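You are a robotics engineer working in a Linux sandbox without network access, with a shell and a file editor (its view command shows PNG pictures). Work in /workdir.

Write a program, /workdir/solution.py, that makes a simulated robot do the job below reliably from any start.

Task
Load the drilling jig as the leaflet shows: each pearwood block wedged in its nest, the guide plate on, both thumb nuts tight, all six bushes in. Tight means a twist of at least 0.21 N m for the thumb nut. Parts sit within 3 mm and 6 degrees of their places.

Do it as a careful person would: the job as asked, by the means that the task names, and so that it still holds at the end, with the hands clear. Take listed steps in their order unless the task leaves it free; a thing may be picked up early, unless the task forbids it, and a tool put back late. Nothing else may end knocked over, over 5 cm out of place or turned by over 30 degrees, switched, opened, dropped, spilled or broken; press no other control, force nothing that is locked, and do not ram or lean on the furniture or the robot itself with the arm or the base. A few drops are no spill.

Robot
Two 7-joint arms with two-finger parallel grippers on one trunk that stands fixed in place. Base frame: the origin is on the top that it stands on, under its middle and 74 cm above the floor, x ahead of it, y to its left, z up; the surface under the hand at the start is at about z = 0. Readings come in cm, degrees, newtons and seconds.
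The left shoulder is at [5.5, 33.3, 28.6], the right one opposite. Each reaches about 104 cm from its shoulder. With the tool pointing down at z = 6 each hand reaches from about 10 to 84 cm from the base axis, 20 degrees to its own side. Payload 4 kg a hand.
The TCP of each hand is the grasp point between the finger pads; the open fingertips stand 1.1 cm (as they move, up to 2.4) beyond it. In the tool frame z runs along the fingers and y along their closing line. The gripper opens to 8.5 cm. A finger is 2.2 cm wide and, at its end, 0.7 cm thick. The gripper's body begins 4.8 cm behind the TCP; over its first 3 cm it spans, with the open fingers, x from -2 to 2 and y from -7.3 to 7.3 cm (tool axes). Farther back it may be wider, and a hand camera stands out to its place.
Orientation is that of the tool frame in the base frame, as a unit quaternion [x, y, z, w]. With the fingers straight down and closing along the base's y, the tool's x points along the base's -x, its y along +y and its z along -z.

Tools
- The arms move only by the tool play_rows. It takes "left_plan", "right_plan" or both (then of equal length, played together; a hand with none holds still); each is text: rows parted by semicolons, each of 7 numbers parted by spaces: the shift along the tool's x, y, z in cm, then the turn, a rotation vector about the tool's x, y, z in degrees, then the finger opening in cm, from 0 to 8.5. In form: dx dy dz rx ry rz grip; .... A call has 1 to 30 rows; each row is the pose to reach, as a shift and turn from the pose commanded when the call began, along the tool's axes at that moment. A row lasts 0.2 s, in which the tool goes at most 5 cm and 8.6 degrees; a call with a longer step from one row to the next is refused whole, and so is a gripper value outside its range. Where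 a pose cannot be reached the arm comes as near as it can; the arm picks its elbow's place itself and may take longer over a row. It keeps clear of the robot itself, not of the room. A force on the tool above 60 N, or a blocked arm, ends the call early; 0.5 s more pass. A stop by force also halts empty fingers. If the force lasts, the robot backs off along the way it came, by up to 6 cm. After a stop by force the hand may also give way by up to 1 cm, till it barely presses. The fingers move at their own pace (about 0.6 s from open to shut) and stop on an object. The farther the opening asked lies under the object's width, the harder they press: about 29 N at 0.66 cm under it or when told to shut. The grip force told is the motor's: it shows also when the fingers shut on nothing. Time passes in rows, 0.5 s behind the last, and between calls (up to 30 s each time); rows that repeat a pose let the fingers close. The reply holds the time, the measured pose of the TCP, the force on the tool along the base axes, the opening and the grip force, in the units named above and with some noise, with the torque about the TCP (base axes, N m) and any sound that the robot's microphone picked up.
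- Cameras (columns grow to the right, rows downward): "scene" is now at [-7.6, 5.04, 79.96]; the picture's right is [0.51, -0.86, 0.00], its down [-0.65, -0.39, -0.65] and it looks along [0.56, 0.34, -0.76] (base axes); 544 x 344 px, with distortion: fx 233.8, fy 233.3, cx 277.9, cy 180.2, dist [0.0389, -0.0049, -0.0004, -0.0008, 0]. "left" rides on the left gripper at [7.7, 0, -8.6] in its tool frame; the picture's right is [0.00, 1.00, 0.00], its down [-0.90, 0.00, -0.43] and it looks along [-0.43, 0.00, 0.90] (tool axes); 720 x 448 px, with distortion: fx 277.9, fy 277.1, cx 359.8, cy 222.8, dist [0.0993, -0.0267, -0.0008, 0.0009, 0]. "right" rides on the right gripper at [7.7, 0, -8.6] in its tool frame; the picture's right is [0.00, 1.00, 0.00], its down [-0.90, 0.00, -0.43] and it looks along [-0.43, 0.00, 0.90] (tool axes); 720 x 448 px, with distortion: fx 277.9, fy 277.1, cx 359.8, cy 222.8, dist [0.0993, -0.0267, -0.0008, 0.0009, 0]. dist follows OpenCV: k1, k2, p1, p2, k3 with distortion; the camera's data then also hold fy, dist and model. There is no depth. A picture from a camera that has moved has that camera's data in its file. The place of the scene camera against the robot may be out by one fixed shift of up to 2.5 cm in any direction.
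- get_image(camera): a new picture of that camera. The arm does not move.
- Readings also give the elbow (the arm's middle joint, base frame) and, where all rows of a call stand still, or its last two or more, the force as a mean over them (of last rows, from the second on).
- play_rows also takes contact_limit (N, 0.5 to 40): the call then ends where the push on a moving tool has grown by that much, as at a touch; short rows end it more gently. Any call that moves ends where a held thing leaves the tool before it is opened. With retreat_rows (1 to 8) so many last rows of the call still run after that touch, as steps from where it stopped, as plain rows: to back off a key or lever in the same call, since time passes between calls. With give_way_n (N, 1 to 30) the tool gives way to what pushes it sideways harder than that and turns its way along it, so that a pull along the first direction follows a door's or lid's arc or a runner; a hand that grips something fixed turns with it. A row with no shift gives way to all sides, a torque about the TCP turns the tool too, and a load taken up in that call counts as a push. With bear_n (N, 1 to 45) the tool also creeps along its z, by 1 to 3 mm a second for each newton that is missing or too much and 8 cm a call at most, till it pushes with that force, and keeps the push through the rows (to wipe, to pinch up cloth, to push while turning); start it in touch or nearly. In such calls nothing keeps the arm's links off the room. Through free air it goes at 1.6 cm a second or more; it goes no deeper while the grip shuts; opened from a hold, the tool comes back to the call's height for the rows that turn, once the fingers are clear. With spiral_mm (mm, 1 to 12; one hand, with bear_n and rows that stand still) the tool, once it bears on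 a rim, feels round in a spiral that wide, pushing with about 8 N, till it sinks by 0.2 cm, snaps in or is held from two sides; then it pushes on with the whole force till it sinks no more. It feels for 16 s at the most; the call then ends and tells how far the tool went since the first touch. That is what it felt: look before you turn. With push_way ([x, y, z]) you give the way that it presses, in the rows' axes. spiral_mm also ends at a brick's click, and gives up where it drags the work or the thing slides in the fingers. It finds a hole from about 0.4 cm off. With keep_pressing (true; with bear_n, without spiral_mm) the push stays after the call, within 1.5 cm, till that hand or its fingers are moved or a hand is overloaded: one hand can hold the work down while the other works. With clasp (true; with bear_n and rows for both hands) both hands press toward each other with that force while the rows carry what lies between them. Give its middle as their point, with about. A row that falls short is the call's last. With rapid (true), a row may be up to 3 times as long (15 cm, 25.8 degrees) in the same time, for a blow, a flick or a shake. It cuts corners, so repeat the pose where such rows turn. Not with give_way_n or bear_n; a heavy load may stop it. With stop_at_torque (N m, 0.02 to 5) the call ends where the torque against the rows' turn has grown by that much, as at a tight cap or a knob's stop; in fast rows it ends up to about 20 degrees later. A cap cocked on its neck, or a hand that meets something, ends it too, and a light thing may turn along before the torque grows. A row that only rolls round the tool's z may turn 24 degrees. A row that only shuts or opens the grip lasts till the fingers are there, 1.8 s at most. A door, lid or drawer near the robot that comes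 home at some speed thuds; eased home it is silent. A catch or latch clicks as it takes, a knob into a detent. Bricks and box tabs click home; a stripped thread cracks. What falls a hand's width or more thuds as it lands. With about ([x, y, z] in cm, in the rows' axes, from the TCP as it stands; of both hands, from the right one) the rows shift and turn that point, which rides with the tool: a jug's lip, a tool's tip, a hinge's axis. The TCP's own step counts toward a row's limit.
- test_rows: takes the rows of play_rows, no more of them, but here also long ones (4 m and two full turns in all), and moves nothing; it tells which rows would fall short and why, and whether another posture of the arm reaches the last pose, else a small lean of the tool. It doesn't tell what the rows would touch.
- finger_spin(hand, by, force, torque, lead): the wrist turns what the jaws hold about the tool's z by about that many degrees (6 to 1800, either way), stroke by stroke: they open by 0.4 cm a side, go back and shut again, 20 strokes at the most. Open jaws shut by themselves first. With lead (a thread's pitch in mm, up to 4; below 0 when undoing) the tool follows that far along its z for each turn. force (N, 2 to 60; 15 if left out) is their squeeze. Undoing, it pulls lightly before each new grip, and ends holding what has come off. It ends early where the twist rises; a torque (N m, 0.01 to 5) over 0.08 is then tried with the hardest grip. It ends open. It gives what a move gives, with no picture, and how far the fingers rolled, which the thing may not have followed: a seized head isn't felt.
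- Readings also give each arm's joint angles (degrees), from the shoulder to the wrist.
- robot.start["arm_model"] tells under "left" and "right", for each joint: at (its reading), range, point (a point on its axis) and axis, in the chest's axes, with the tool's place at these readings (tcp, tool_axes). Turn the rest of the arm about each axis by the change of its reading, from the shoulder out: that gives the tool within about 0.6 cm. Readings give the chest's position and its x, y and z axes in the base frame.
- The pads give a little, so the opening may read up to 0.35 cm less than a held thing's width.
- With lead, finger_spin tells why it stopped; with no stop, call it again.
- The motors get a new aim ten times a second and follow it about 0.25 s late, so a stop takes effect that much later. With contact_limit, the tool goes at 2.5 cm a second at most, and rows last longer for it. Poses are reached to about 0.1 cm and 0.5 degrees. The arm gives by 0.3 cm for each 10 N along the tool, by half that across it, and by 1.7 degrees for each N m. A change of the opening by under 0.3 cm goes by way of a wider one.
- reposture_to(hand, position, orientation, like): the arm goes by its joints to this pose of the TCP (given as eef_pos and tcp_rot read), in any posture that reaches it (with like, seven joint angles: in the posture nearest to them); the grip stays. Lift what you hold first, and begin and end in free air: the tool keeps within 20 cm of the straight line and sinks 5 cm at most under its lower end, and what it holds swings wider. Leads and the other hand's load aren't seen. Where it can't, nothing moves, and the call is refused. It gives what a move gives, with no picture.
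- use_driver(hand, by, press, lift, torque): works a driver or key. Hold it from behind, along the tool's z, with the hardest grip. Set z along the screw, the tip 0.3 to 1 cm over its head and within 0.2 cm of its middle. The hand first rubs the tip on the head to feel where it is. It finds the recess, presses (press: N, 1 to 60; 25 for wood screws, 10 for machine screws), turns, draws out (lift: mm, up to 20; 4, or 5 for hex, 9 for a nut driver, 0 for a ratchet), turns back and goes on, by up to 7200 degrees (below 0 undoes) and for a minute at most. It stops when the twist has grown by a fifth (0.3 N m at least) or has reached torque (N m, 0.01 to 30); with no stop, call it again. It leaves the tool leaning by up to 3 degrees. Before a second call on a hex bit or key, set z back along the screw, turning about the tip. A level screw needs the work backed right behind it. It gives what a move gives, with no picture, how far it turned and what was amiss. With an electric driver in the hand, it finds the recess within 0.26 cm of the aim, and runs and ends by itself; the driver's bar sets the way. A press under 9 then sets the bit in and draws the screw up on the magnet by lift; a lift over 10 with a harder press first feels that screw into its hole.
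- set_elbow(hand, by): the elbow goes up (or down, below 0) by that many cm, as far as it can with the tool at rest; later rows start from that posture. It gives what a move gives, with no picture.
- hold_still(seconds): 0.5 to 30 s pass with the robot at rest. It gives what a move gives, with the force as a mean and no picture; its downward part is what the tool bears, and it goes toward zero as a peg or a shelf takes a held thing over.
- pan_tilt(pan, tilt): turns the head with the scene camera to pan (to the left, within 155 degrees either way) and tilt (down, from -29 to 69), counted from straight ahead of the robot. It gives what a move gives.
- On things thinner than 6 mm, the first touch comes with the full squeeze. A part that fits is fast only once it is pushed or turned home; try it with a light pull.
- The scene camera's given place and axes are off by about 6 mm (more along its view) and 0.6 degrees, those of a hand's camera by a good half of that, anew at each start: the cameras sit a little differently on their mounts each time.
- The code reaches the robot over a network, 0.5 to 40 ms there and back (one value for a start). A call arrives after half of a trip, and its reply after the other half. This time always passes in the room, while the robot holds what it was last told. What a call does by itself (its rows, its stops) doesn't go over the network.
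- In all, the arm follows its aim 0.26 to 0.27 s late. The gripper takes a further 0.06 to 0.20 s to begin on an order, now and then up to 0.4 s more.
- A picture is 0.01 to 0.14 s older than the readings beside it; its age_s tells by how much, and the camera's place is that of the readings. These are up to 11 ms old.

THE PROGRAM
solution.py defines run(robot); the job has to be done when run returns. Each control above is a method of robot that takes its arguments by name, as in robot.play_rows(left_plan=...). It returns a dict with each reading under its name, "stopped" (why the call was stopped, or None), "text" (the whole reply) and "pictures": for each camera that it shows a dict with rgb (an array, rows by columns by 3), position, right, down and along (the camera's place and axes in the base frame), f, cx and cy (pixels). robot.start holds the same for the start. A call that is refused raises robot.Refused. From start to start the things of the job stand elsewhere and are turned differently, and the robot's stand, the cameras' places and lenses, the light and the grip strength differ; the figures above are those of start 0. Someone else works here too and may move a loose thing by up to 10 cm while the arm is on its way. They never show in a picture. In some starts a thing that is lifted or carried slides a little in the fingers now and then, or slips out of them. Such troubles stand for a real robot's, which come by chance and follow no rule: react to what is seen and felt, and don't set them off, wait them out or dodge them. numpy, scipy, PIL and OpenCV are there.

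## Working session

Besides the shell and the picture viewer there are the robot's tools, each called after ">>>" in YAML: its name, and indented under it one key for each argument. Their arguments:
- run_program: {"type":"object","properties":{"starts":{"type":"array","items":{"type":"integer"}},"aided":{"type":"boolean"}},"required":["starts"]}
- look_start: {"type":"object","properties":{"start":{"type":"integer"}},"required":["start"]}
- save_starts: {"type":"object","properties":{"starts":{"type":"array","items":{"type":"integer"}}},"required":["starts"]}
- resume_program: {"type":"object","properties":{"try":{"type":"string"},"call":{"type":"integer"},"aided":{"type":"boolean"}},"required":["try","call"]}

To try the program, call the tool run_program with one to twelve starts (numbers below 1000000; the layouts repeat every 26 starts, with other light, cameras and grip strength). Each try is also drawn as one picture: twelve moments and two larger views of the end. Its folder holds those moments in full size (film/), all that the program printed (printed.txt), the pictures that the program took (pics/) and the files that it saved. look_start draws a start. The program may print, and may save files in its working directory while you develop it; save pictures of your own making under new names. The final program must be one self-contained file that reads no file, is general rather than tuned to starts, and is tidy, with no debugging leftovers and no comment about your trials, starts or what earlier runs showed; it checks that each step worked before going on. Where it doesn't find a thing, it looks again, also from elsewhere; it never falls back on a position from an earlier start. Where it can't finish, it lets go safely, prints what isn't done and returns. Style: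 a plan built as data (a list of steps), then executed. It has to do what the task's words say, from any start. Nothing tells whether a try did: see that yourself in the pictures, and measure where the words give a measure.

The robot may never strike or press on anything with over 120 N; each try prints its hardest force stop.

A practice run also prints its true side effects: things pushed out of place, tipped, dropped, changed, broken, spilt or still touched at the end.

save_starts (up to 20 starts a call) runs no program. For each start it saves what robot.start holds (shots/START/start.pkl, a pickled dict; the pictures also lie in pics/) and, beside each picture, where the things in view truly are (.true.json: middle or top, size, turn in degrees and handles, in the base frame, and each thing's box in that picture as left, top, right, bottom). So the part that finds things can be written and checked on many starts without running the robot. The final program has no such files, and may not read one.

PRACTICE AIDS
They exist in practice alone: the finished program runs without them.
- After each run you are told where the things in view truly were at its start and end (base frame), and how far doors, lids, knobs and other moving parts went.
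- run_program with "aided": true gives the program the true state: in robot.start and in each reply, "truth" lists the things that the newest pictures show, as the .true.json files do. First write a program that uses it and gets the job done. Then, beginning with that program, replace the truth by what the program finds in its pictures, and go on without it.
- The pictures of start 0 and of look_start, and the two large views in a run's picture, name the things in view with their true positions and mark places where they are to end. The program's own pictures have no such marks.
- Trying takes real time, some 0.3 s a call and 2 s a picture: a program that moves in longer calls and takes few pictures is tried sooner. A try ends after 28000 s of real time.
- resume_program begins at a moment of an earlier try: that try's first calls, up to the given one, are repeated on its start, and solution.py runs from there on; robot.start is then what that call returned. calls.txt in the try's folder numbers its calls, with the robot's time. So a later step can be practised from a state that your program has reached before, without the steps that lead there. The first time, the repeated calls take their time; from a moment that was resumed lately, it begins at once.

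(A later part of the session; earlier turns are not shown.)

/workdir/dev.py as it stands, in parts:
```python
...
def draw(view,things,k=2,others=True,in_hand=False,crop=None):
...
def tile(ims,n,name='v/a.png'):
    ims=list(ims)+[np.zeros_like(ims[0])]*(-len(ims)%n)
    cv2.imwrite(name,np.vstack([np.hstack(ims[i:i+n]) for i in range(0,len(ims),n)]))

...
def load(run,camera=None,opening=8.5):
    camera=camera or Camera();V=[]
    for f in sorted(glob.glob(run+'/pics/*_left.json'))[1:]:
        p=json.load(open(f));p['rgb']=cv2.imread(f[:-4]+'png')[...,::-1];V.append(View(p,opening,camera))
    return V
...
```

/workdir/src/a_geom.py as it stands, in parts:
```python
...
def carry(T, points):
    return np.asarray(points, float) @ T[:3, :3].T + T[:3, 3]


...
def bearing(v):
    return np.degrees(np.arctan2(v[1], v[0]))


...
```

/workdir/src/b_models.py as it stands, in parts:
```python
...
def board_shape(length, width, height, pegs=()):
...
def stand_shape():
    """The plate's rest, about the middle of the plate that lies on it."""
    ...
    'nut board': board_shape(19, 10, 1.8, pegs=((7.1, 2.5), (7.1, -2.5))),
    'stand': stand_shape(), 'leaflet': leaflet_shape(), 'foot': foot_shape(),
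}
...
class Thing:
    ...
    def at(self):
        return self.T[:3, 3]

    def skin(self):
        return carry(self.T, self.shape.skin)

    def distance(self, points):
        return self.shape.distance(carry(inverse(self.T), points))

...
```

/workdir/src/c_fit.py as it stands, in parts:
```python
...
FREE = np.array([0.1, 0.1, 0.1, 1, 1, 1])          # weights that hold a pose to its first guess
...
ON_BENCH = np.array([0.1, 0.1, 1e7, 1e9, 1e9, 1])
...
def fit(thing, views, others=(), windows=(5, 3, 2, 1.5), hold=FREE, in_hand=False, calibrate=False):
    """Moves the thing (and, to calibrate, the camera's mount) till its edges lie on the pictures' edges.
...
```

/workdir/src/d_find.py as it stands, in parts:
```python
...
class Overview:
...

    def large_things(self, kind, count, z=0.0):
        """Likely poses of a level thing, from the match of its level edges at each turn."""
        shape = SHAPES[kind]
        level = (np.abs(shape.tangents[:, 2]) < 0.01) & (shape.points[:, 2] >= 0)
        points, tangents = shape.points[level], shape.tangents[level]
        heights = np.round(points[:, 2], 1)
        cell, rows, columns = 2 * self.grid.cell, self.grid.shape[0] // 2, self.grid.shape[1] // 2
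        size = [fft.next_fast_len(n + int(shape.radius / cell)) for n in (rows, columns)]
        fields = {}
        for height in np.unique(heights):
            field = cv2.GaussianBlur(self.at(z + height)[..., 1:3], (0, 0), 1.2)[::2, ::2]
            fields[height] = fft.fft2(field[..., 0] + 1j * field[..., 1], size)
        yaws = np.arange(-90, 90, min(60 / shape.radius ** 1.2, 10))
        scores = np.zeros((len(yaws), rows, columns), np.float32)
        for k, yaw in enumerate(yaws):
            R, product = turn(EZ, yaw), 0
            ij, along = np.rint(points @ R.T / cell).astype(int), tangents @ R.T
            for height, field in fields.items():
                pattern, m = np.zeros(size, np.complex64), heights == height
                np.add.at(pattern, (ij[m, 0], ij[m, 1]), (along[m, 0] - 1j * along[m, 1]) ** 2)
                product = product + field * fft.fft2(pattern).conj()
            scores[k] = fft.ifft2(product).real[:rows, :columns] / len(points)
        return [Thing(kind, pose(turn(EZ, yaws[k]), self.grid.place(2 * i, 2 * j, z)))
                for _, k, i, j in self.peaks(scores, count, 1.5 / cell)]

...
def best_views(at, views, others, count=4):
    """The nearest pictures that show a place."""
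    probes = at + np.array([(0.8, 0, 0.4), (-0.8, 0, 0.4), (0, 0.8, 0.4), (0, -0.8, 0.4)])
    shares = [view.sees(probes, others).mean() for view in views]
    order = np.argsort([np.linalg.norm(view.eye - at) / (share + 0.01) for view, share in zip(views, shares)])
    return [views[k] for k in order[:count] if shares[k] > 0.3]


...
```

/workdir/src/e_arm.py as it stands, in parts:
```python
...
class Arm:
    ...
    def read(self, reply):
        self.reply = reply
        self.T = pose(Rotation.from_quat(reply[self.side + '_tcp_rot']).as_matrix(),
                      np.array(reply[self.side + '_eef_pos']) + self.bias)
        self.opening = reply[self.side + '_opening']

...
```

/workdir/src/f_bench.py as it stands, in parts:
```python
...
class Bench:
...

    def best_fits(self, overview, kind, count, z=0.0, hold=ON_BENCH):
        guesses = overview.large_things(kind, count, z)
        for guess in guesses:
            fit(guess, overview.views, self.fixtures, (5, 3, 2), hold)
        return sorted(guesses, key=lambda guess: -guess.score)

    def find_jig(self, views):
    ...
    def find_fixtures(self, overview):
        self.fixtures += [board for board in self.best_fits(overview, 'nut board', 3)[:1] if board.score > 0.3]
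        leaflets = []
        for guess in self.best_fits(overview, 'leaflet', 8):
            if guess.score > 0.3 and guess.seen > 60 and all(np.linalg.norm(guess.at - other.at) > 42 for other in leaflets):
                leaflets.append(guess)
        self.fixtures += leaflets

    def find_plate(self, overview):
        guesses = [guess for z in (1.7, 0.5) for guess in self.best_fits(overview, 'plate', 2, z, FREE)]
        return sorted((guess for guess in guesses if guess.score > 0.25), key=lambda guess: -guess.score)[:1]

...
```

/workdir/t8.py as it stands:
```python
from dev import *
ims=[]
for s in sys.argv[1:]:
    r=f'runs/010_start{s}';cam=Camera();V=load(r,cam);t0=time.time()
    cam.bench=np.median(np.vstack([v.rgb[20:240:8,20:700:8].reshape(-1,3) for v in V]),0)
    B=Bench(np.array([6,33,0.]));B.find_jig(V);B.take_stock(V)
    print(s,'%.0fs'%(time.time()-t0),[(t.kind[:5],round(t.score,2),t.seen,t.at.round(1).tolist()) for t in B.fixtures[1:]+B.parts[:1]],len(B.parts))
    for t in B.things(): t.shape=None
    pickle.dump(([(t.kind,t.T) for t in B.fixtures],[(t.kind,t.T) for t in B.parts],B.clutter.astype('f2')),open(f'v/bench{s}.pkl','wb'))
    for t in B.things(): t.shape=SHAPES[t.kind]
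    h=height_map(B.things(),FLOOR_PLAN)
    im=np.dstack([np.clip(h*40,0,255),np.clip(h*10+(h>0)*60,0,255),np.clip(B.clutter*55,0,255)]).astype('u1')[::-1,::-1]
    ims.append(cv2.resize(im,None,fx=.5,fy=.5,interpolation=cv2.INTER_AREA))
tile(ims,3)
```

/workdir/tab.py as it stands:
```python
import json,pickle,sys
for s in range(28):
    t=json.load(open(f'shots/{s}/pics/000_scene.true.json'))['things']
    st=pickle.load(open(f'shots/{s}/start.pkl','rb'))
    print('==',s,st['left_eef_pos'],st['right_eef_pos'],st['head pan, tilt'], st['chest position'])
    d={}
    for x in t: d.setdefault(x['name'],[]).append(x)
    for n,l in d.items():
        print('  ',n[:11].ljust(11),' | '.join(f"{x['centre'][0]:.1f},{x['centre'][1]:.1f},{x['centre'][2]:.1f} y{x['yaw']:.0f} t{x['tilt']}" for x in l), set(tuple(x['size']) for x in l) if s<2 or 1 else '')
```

View /workdir/v/a.png

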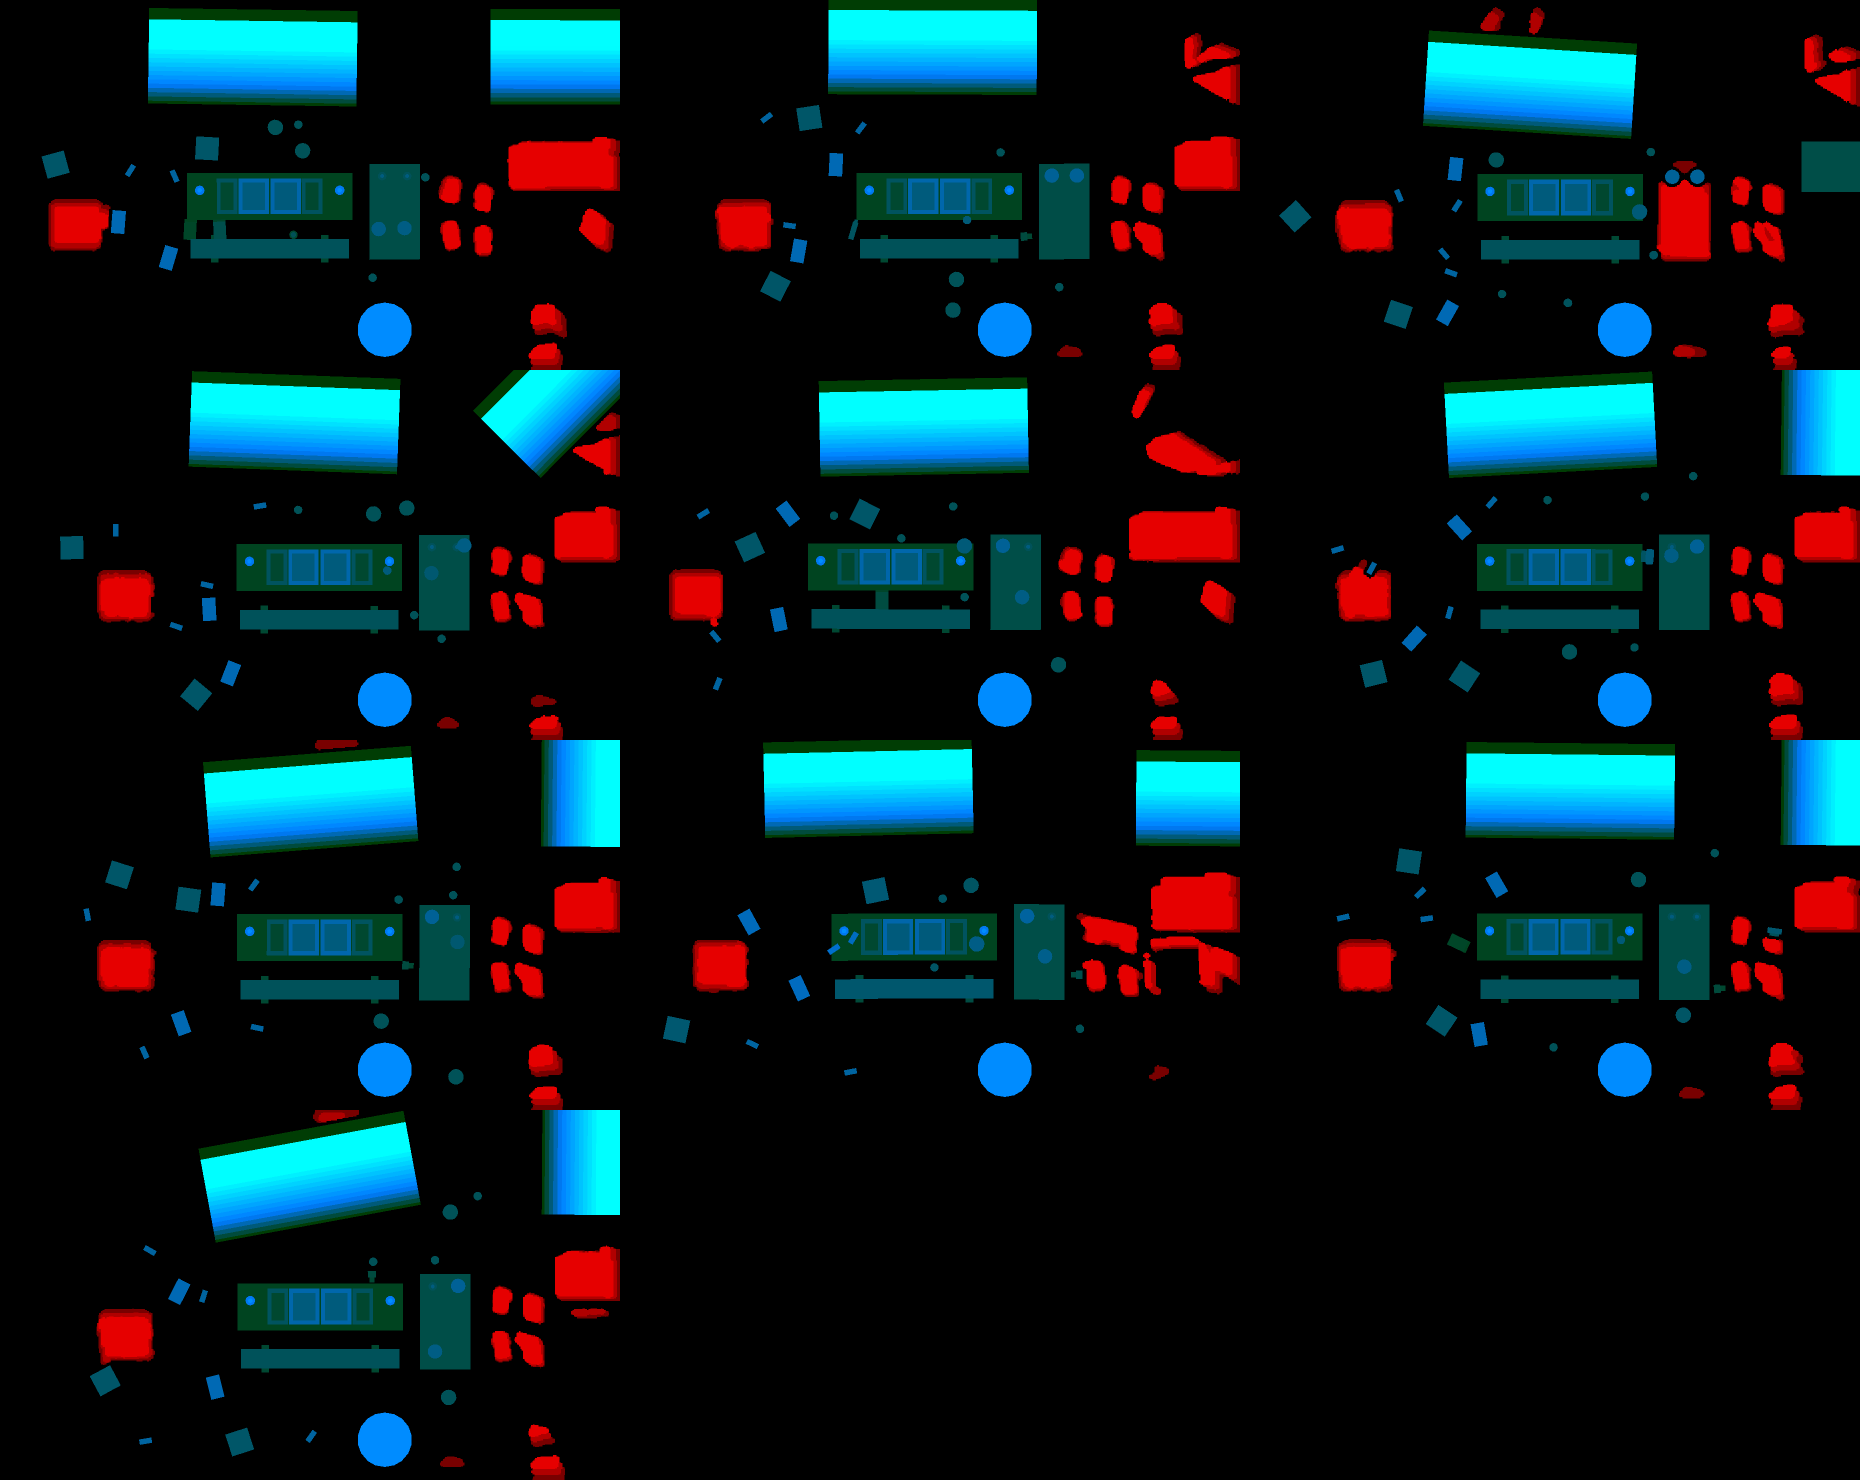

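```bash
cd /workdir; cat > sub.py <<'E'
def sub(f,a,b,n=1):
    f='/workdir/src/'+f if '/' not in f else f
    s=open(f).read(); assert a in s,(f,a); open(f,'w').write(s.replace(a,b,n))
E
python3 - <<'E'
from sub import sub
sub('b_models.py',"    'stand': stand_shape(),","    'slot board': board_shape(8.2, 8.8, 1.8), 'stand': stand_shape(),")
sub('d_find.py','def large_things(self, kind, count, z=0.0):','def large_things(self, kind, count, z=0.0, turned=90):')
sub('d_find.py','np.arange(-90, 90, min','np.arange(-turned, turned, min')
sub('f_bench.py','''    def best_fits(self, overview, kind, count, z=0.0, hold=ON_BENCH):
        guesses = overview.large_things(kind, count, z)
        for guess in guesses:
            fit(guess, overview.views, self.fixtures, (5, 3, 2), hold)
        return sorted(guesses, key=lambda guess: -guess.score)
''','''    def best_fits(self, overview, kind, count, z=0.0, turned=90):
        guesses = overview.large_things(kind, count, z, turned)
        for guess in guesses:
            fit(guess, overview.views, self.fixtures, (5, 3, 2), ON_BENCH)
            guess.score *= guess.seen / (guess.seen + len(guess.shape.points))
        return sorted((guess for guess in guesses if guess.score > 0.2), key=lambda guess: -guess.score)
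''')
sub('f_bench.py','''        self.fixtures += [board for board in self.best_fits(overview, 'nut board', 3)[:1] if board.score > 0.3]
        leaflets = []
        for guess in self.best_fits(overview, 'leaflet', 8):
            if guess.score > 0.3 and guess.seen > 60 and all(np.linalg.norm(guess.at - other.at) > 42 for other in leaflets):
                leaflets.append(guess)
        self.fixtures += leaflets
''','''        for kind, count, turned in (('nut board', 1, 90), ('slot board', 1, 90), ('leaflet', 2, 30)):
            for guess in self.best_fits(overview, kind, 8, turned=turned):
                core = carry(guess.T, 0.8 * guess.shape.skin[::20])
                if count and all(thing.distance(core).min() > 0 for thing in self.fixtures):
                    self.fixtures.append(guess)
                    count -= 1
''')
sub('f_bench.py','''        guesses = [guess for z in (1.7, 0.5) for guess in self.best_fits(overview, 'plate', 2, z, FREE)]
        return sorted((guess for guess in guesses if guess.score > 0.25), key=lambda guess: -guess.score)[:1]''','''        guesses = [guess for z in (1.7, 0.5) for guess in self.best_fits(overview, 'plate', 2, z)]
        return sorted(guesses, key=lambda guess: -guess.score)[:1]''')
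sub('./t8.py',"t.at.round(1).tolist())","t.at[:2].round(1).tolist(),round(bearing(t.T[:2,0])))")
E
python3 t8.py 0 1 2 8 11 12 13 15 19 24; python3 tab.py | grep -A2 -E '== (12|19|24|0) ' | cut -c1-170; python3 - <<'E'
from dev import *
ims=[]
for s,p in ((12,(30,86,2)),(0,(28,89,2)),(24,(27,88,2))):
    V=load(f'runs/010_start{s}')
    for v in best_views(np.array(p,float),V,[],3): ims.append(draw(v,[],k=3,crop=(p,250)))
tile(ims,3,'v/b.png')
E
```

```text
0 18s [('jig', 0.72, 4108, [33.9, 56.0], 0), ('nut b', 0.69, 861, [29.6, 31.0], 0), ('slot ', 0.5, 261, [26.7, 95.2], 90), ('leafl', 0.4, 455, [50.7, 59.5], -1), ('leafl', 0.36, 161, [50.8, -9.0], 0), ('stand', 0.0, 0, [22.2, 56.0], 0), ('plate', 0.61, 2185, [22.2, 56.0], 0)] 17
1 14s [('jig', 0.66, 4261, [33.9, 46.1], 0), ('nut b', 0.59, 656, [29.7, 21.1], 0), ('slot ', 0.54, 372, [26.7, 83.9], 90), ('leafl', 0.38, 435, [52.8, 47.5], 0), ('stand', 0.0, 0, [22.2, 46.1], 0), ('plate', 0.61, 2058, [22.2, 46.1], 0)] 17
2 14s [('jig', 0.58, 4130, [33.7, 45.9], 0), ('nut b', 0.55, 621, [29.4, 21.0], 0), ('slot ', 0.54, 341, [26.4, 85.1], 90), ('leafl', 0.3, 508, [45.2, 52.6], -4), ('stand', 0.0, 0, [22.0, 45.9], 0), ('plate', 0.54, 1929, [22.0, 45.9], 0)] 17
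8 12s [('jig', 0.71, 4204, [33.7, 46.1], 0), ('nut b', 0.63, 646, [29.4, 21.1], 0), ('slot ', 0.57, 369, [26.4, 85.2], 90), ('leafl', 0.4, 471, [51.6, 51.4], -2), ('stand', 0.0, 0, [22.0, 46.0], 0), ('plate', 0.6, 1984, [22.0, 46.0], 0)] 17
11 12s [('jig', 0.69, 3896, [33.8, 55.8], 0), ('nut b', 0.63, 824, [29.5, 30.8], 0), ('slot ', 0.54, 289, [26.6, 93.6], 90), ('leafl', 0.39, 463, [50.8, 49.0], 1), ('leafl', 0.32, 162, [50.6, -9.3], 0), ('stand', 0.0, 0, [22.1, 55.8], 0), ('plate', 0.57, 2070, [22.1, 55.8], 0)] 17
12 12s [('jig', 0.67, 4250, [33.7, 46.0], 0), ('nut b', 0.61, 648, [29.4, 21.1], 0), ('slot ', 0.55, 376, [26.5, 85.2], 90), ('leafl', 0.37, 474, [51.2, 47.3], 3), ('leafl', 0.22, 350, [58.3, 47.7], 3), ('stand', 0.0, 0, [22.1, 46.0], 0), ('plate', 0.6, 2022, [22.1, 46.0], 0)] 17
13 11s [('jig', 0.65, 4250, [33.7, 46.0], 0), ('nut b', 0.59, 645, [29.4, 21.0], 0), ('slot ', 0.55, 372, [26.5, 85.2], 90), ('leafl', 0.43, 485, [49.9, 47.0], 4), ('leafl', 0.2, 551, [37.1, 47.4], 0), ('stand', 0.0, 0, [22.0, 46.0], 0), ('plate', 0.55, 2008, [22.0, 46.0], 0)] 17
15 12s [('jig', 0.53, 3977, [33.8, 51.1], 0), ('nut b', 0.35, 698, [29.6, 26.1], 0), ('slot ', 0.37, 319, [26.5, 88.9], 90), ('leafl', 0.37, 373, [52.6, 60.0], 1), ('leafl', 0.24, 134, [50.4, -14.1], 0), ('stand', 0.0, 0, [22.0, 51.1], 0), ('plate', 0.39, 1983, [22.0, 51.1], 0)] 17
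19 12s [('jig', 0.69, 4117, [33.8, 46.0], 0), ('nut b', 0.67, 633, [29.5, 21.1], 0), ('slot ', 0.53, 353, [26.5, 85.2], 90), ('leafl', 0.4, 441, [52.0, 44.0], -1), ('stand', 0.0, 0, [22.1, 46.0], 0), ('plate', 0.57, 1950, [22.1, 46.0], 0)] 17
24 12s [('jig', 0.73, 4221, [33.8, 45.9], 0), ('nut b', 0.65, 639, [29.6, 20.9], 0), ('slot ', 0.52, 365, [26.6, 85.1], 90), ('leafl', 0.47, 500, [49.0, 46.2], 10), ('stand', 0.0, 0, [22.2, 45.9], 0), ('plate', 0.6, 1976, [22.2, 45.9], 0)] 17
== 0 [7.18, 80.52, 30.55] [37.24, 5.45, 30.52] [31.0, 49.2] [0.01, -0.0, 28.57]
   pearwood bl 27.4,86.3,2.3 y-5 t90 | 42.1,68.5,1.3 y177 t0 | 38.9,98.8,1.3 y15 t0 | 20.3,76.2,2.3 y-80 t90 {(4.5, 4.5, 2.6)}
   locking wed 25.9,71.6,1.2 y90 t61 | 25.9,66.1,1.3 y-90 t60 | 36.6,75.0,2.0 y-156 t0 | 37.7,83.8,2.0 y-32 t0 {(2.4, 1.0, 4.0)}
--
== 12 [6.25, 67.67, 35.91] [37.29, 5.14, 35.11] [41.5, 48.4] [0.0, -0.01, 28.59]
   pearwood bl 18.2,75.1,2.3 y-43 t90 | 11.2,83.2,1.3 y-76 t0 | 10.7,65.0,1.3 y-33 t0 | 40.5,66.0,2.3 y-21 t90 {(4.5, 4.5, 2.6)}
   locking wed 45.5,59.6,2.0 y-41 t0 | 32.3,83.6,2.0 y150 t0 | 23.5,68.1,2.0 y-14 t0 {(2.4, 1.0, 4.0)}
--
== 19 [17.08, 66.22, 30.51] [37.36, 4.4, 30.09] [48.1, 60.6] [0.01, 0.01, 28.59]
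   pearwood bl 13.0,62.1,2.3 y10 t90 | 47.7,76.1,1.3 y-9 t0 | 15.8,69.6,1.3 y56 t0 | 43.0,58.6,2.3 y-34 t90 {(4.5, 4.5, 2.6)}
   locking wed 36.2,72.6,2.0 y97 t0 | 36.5,89.3,2.0 y-78 t0 | 31.3,66.2,0.5 y155 t90 | 41.4,73.9,2.0 y134 t0 {(2.4, 1.0, 4.0)}
--
== 24 [16.76, 66.23, 31.51] [37.54, 2.56, 29.06] [37.8, 55.8] [0.0, 0.0, 28.58]
   pearwood bl 35.5,74.2,2.3 y-27 t90 | 5.5,62.1,1.3 y-72 t0 | 17.7,89.0,1.3 y-152 t0 | 16.5,67.0,2.3 y-49 t90 {(4.5, 4.5, 2.6)}
   locking wed 43.8,80.1,2.0 y-121 t0 | 5.7,80.9,2.0 y100 t0 | 34.6,69.3,2.0 y162 t0 | 6.6,47.8,2.0 y146 t0 {(2.4, 1.0, 4.0)}
```

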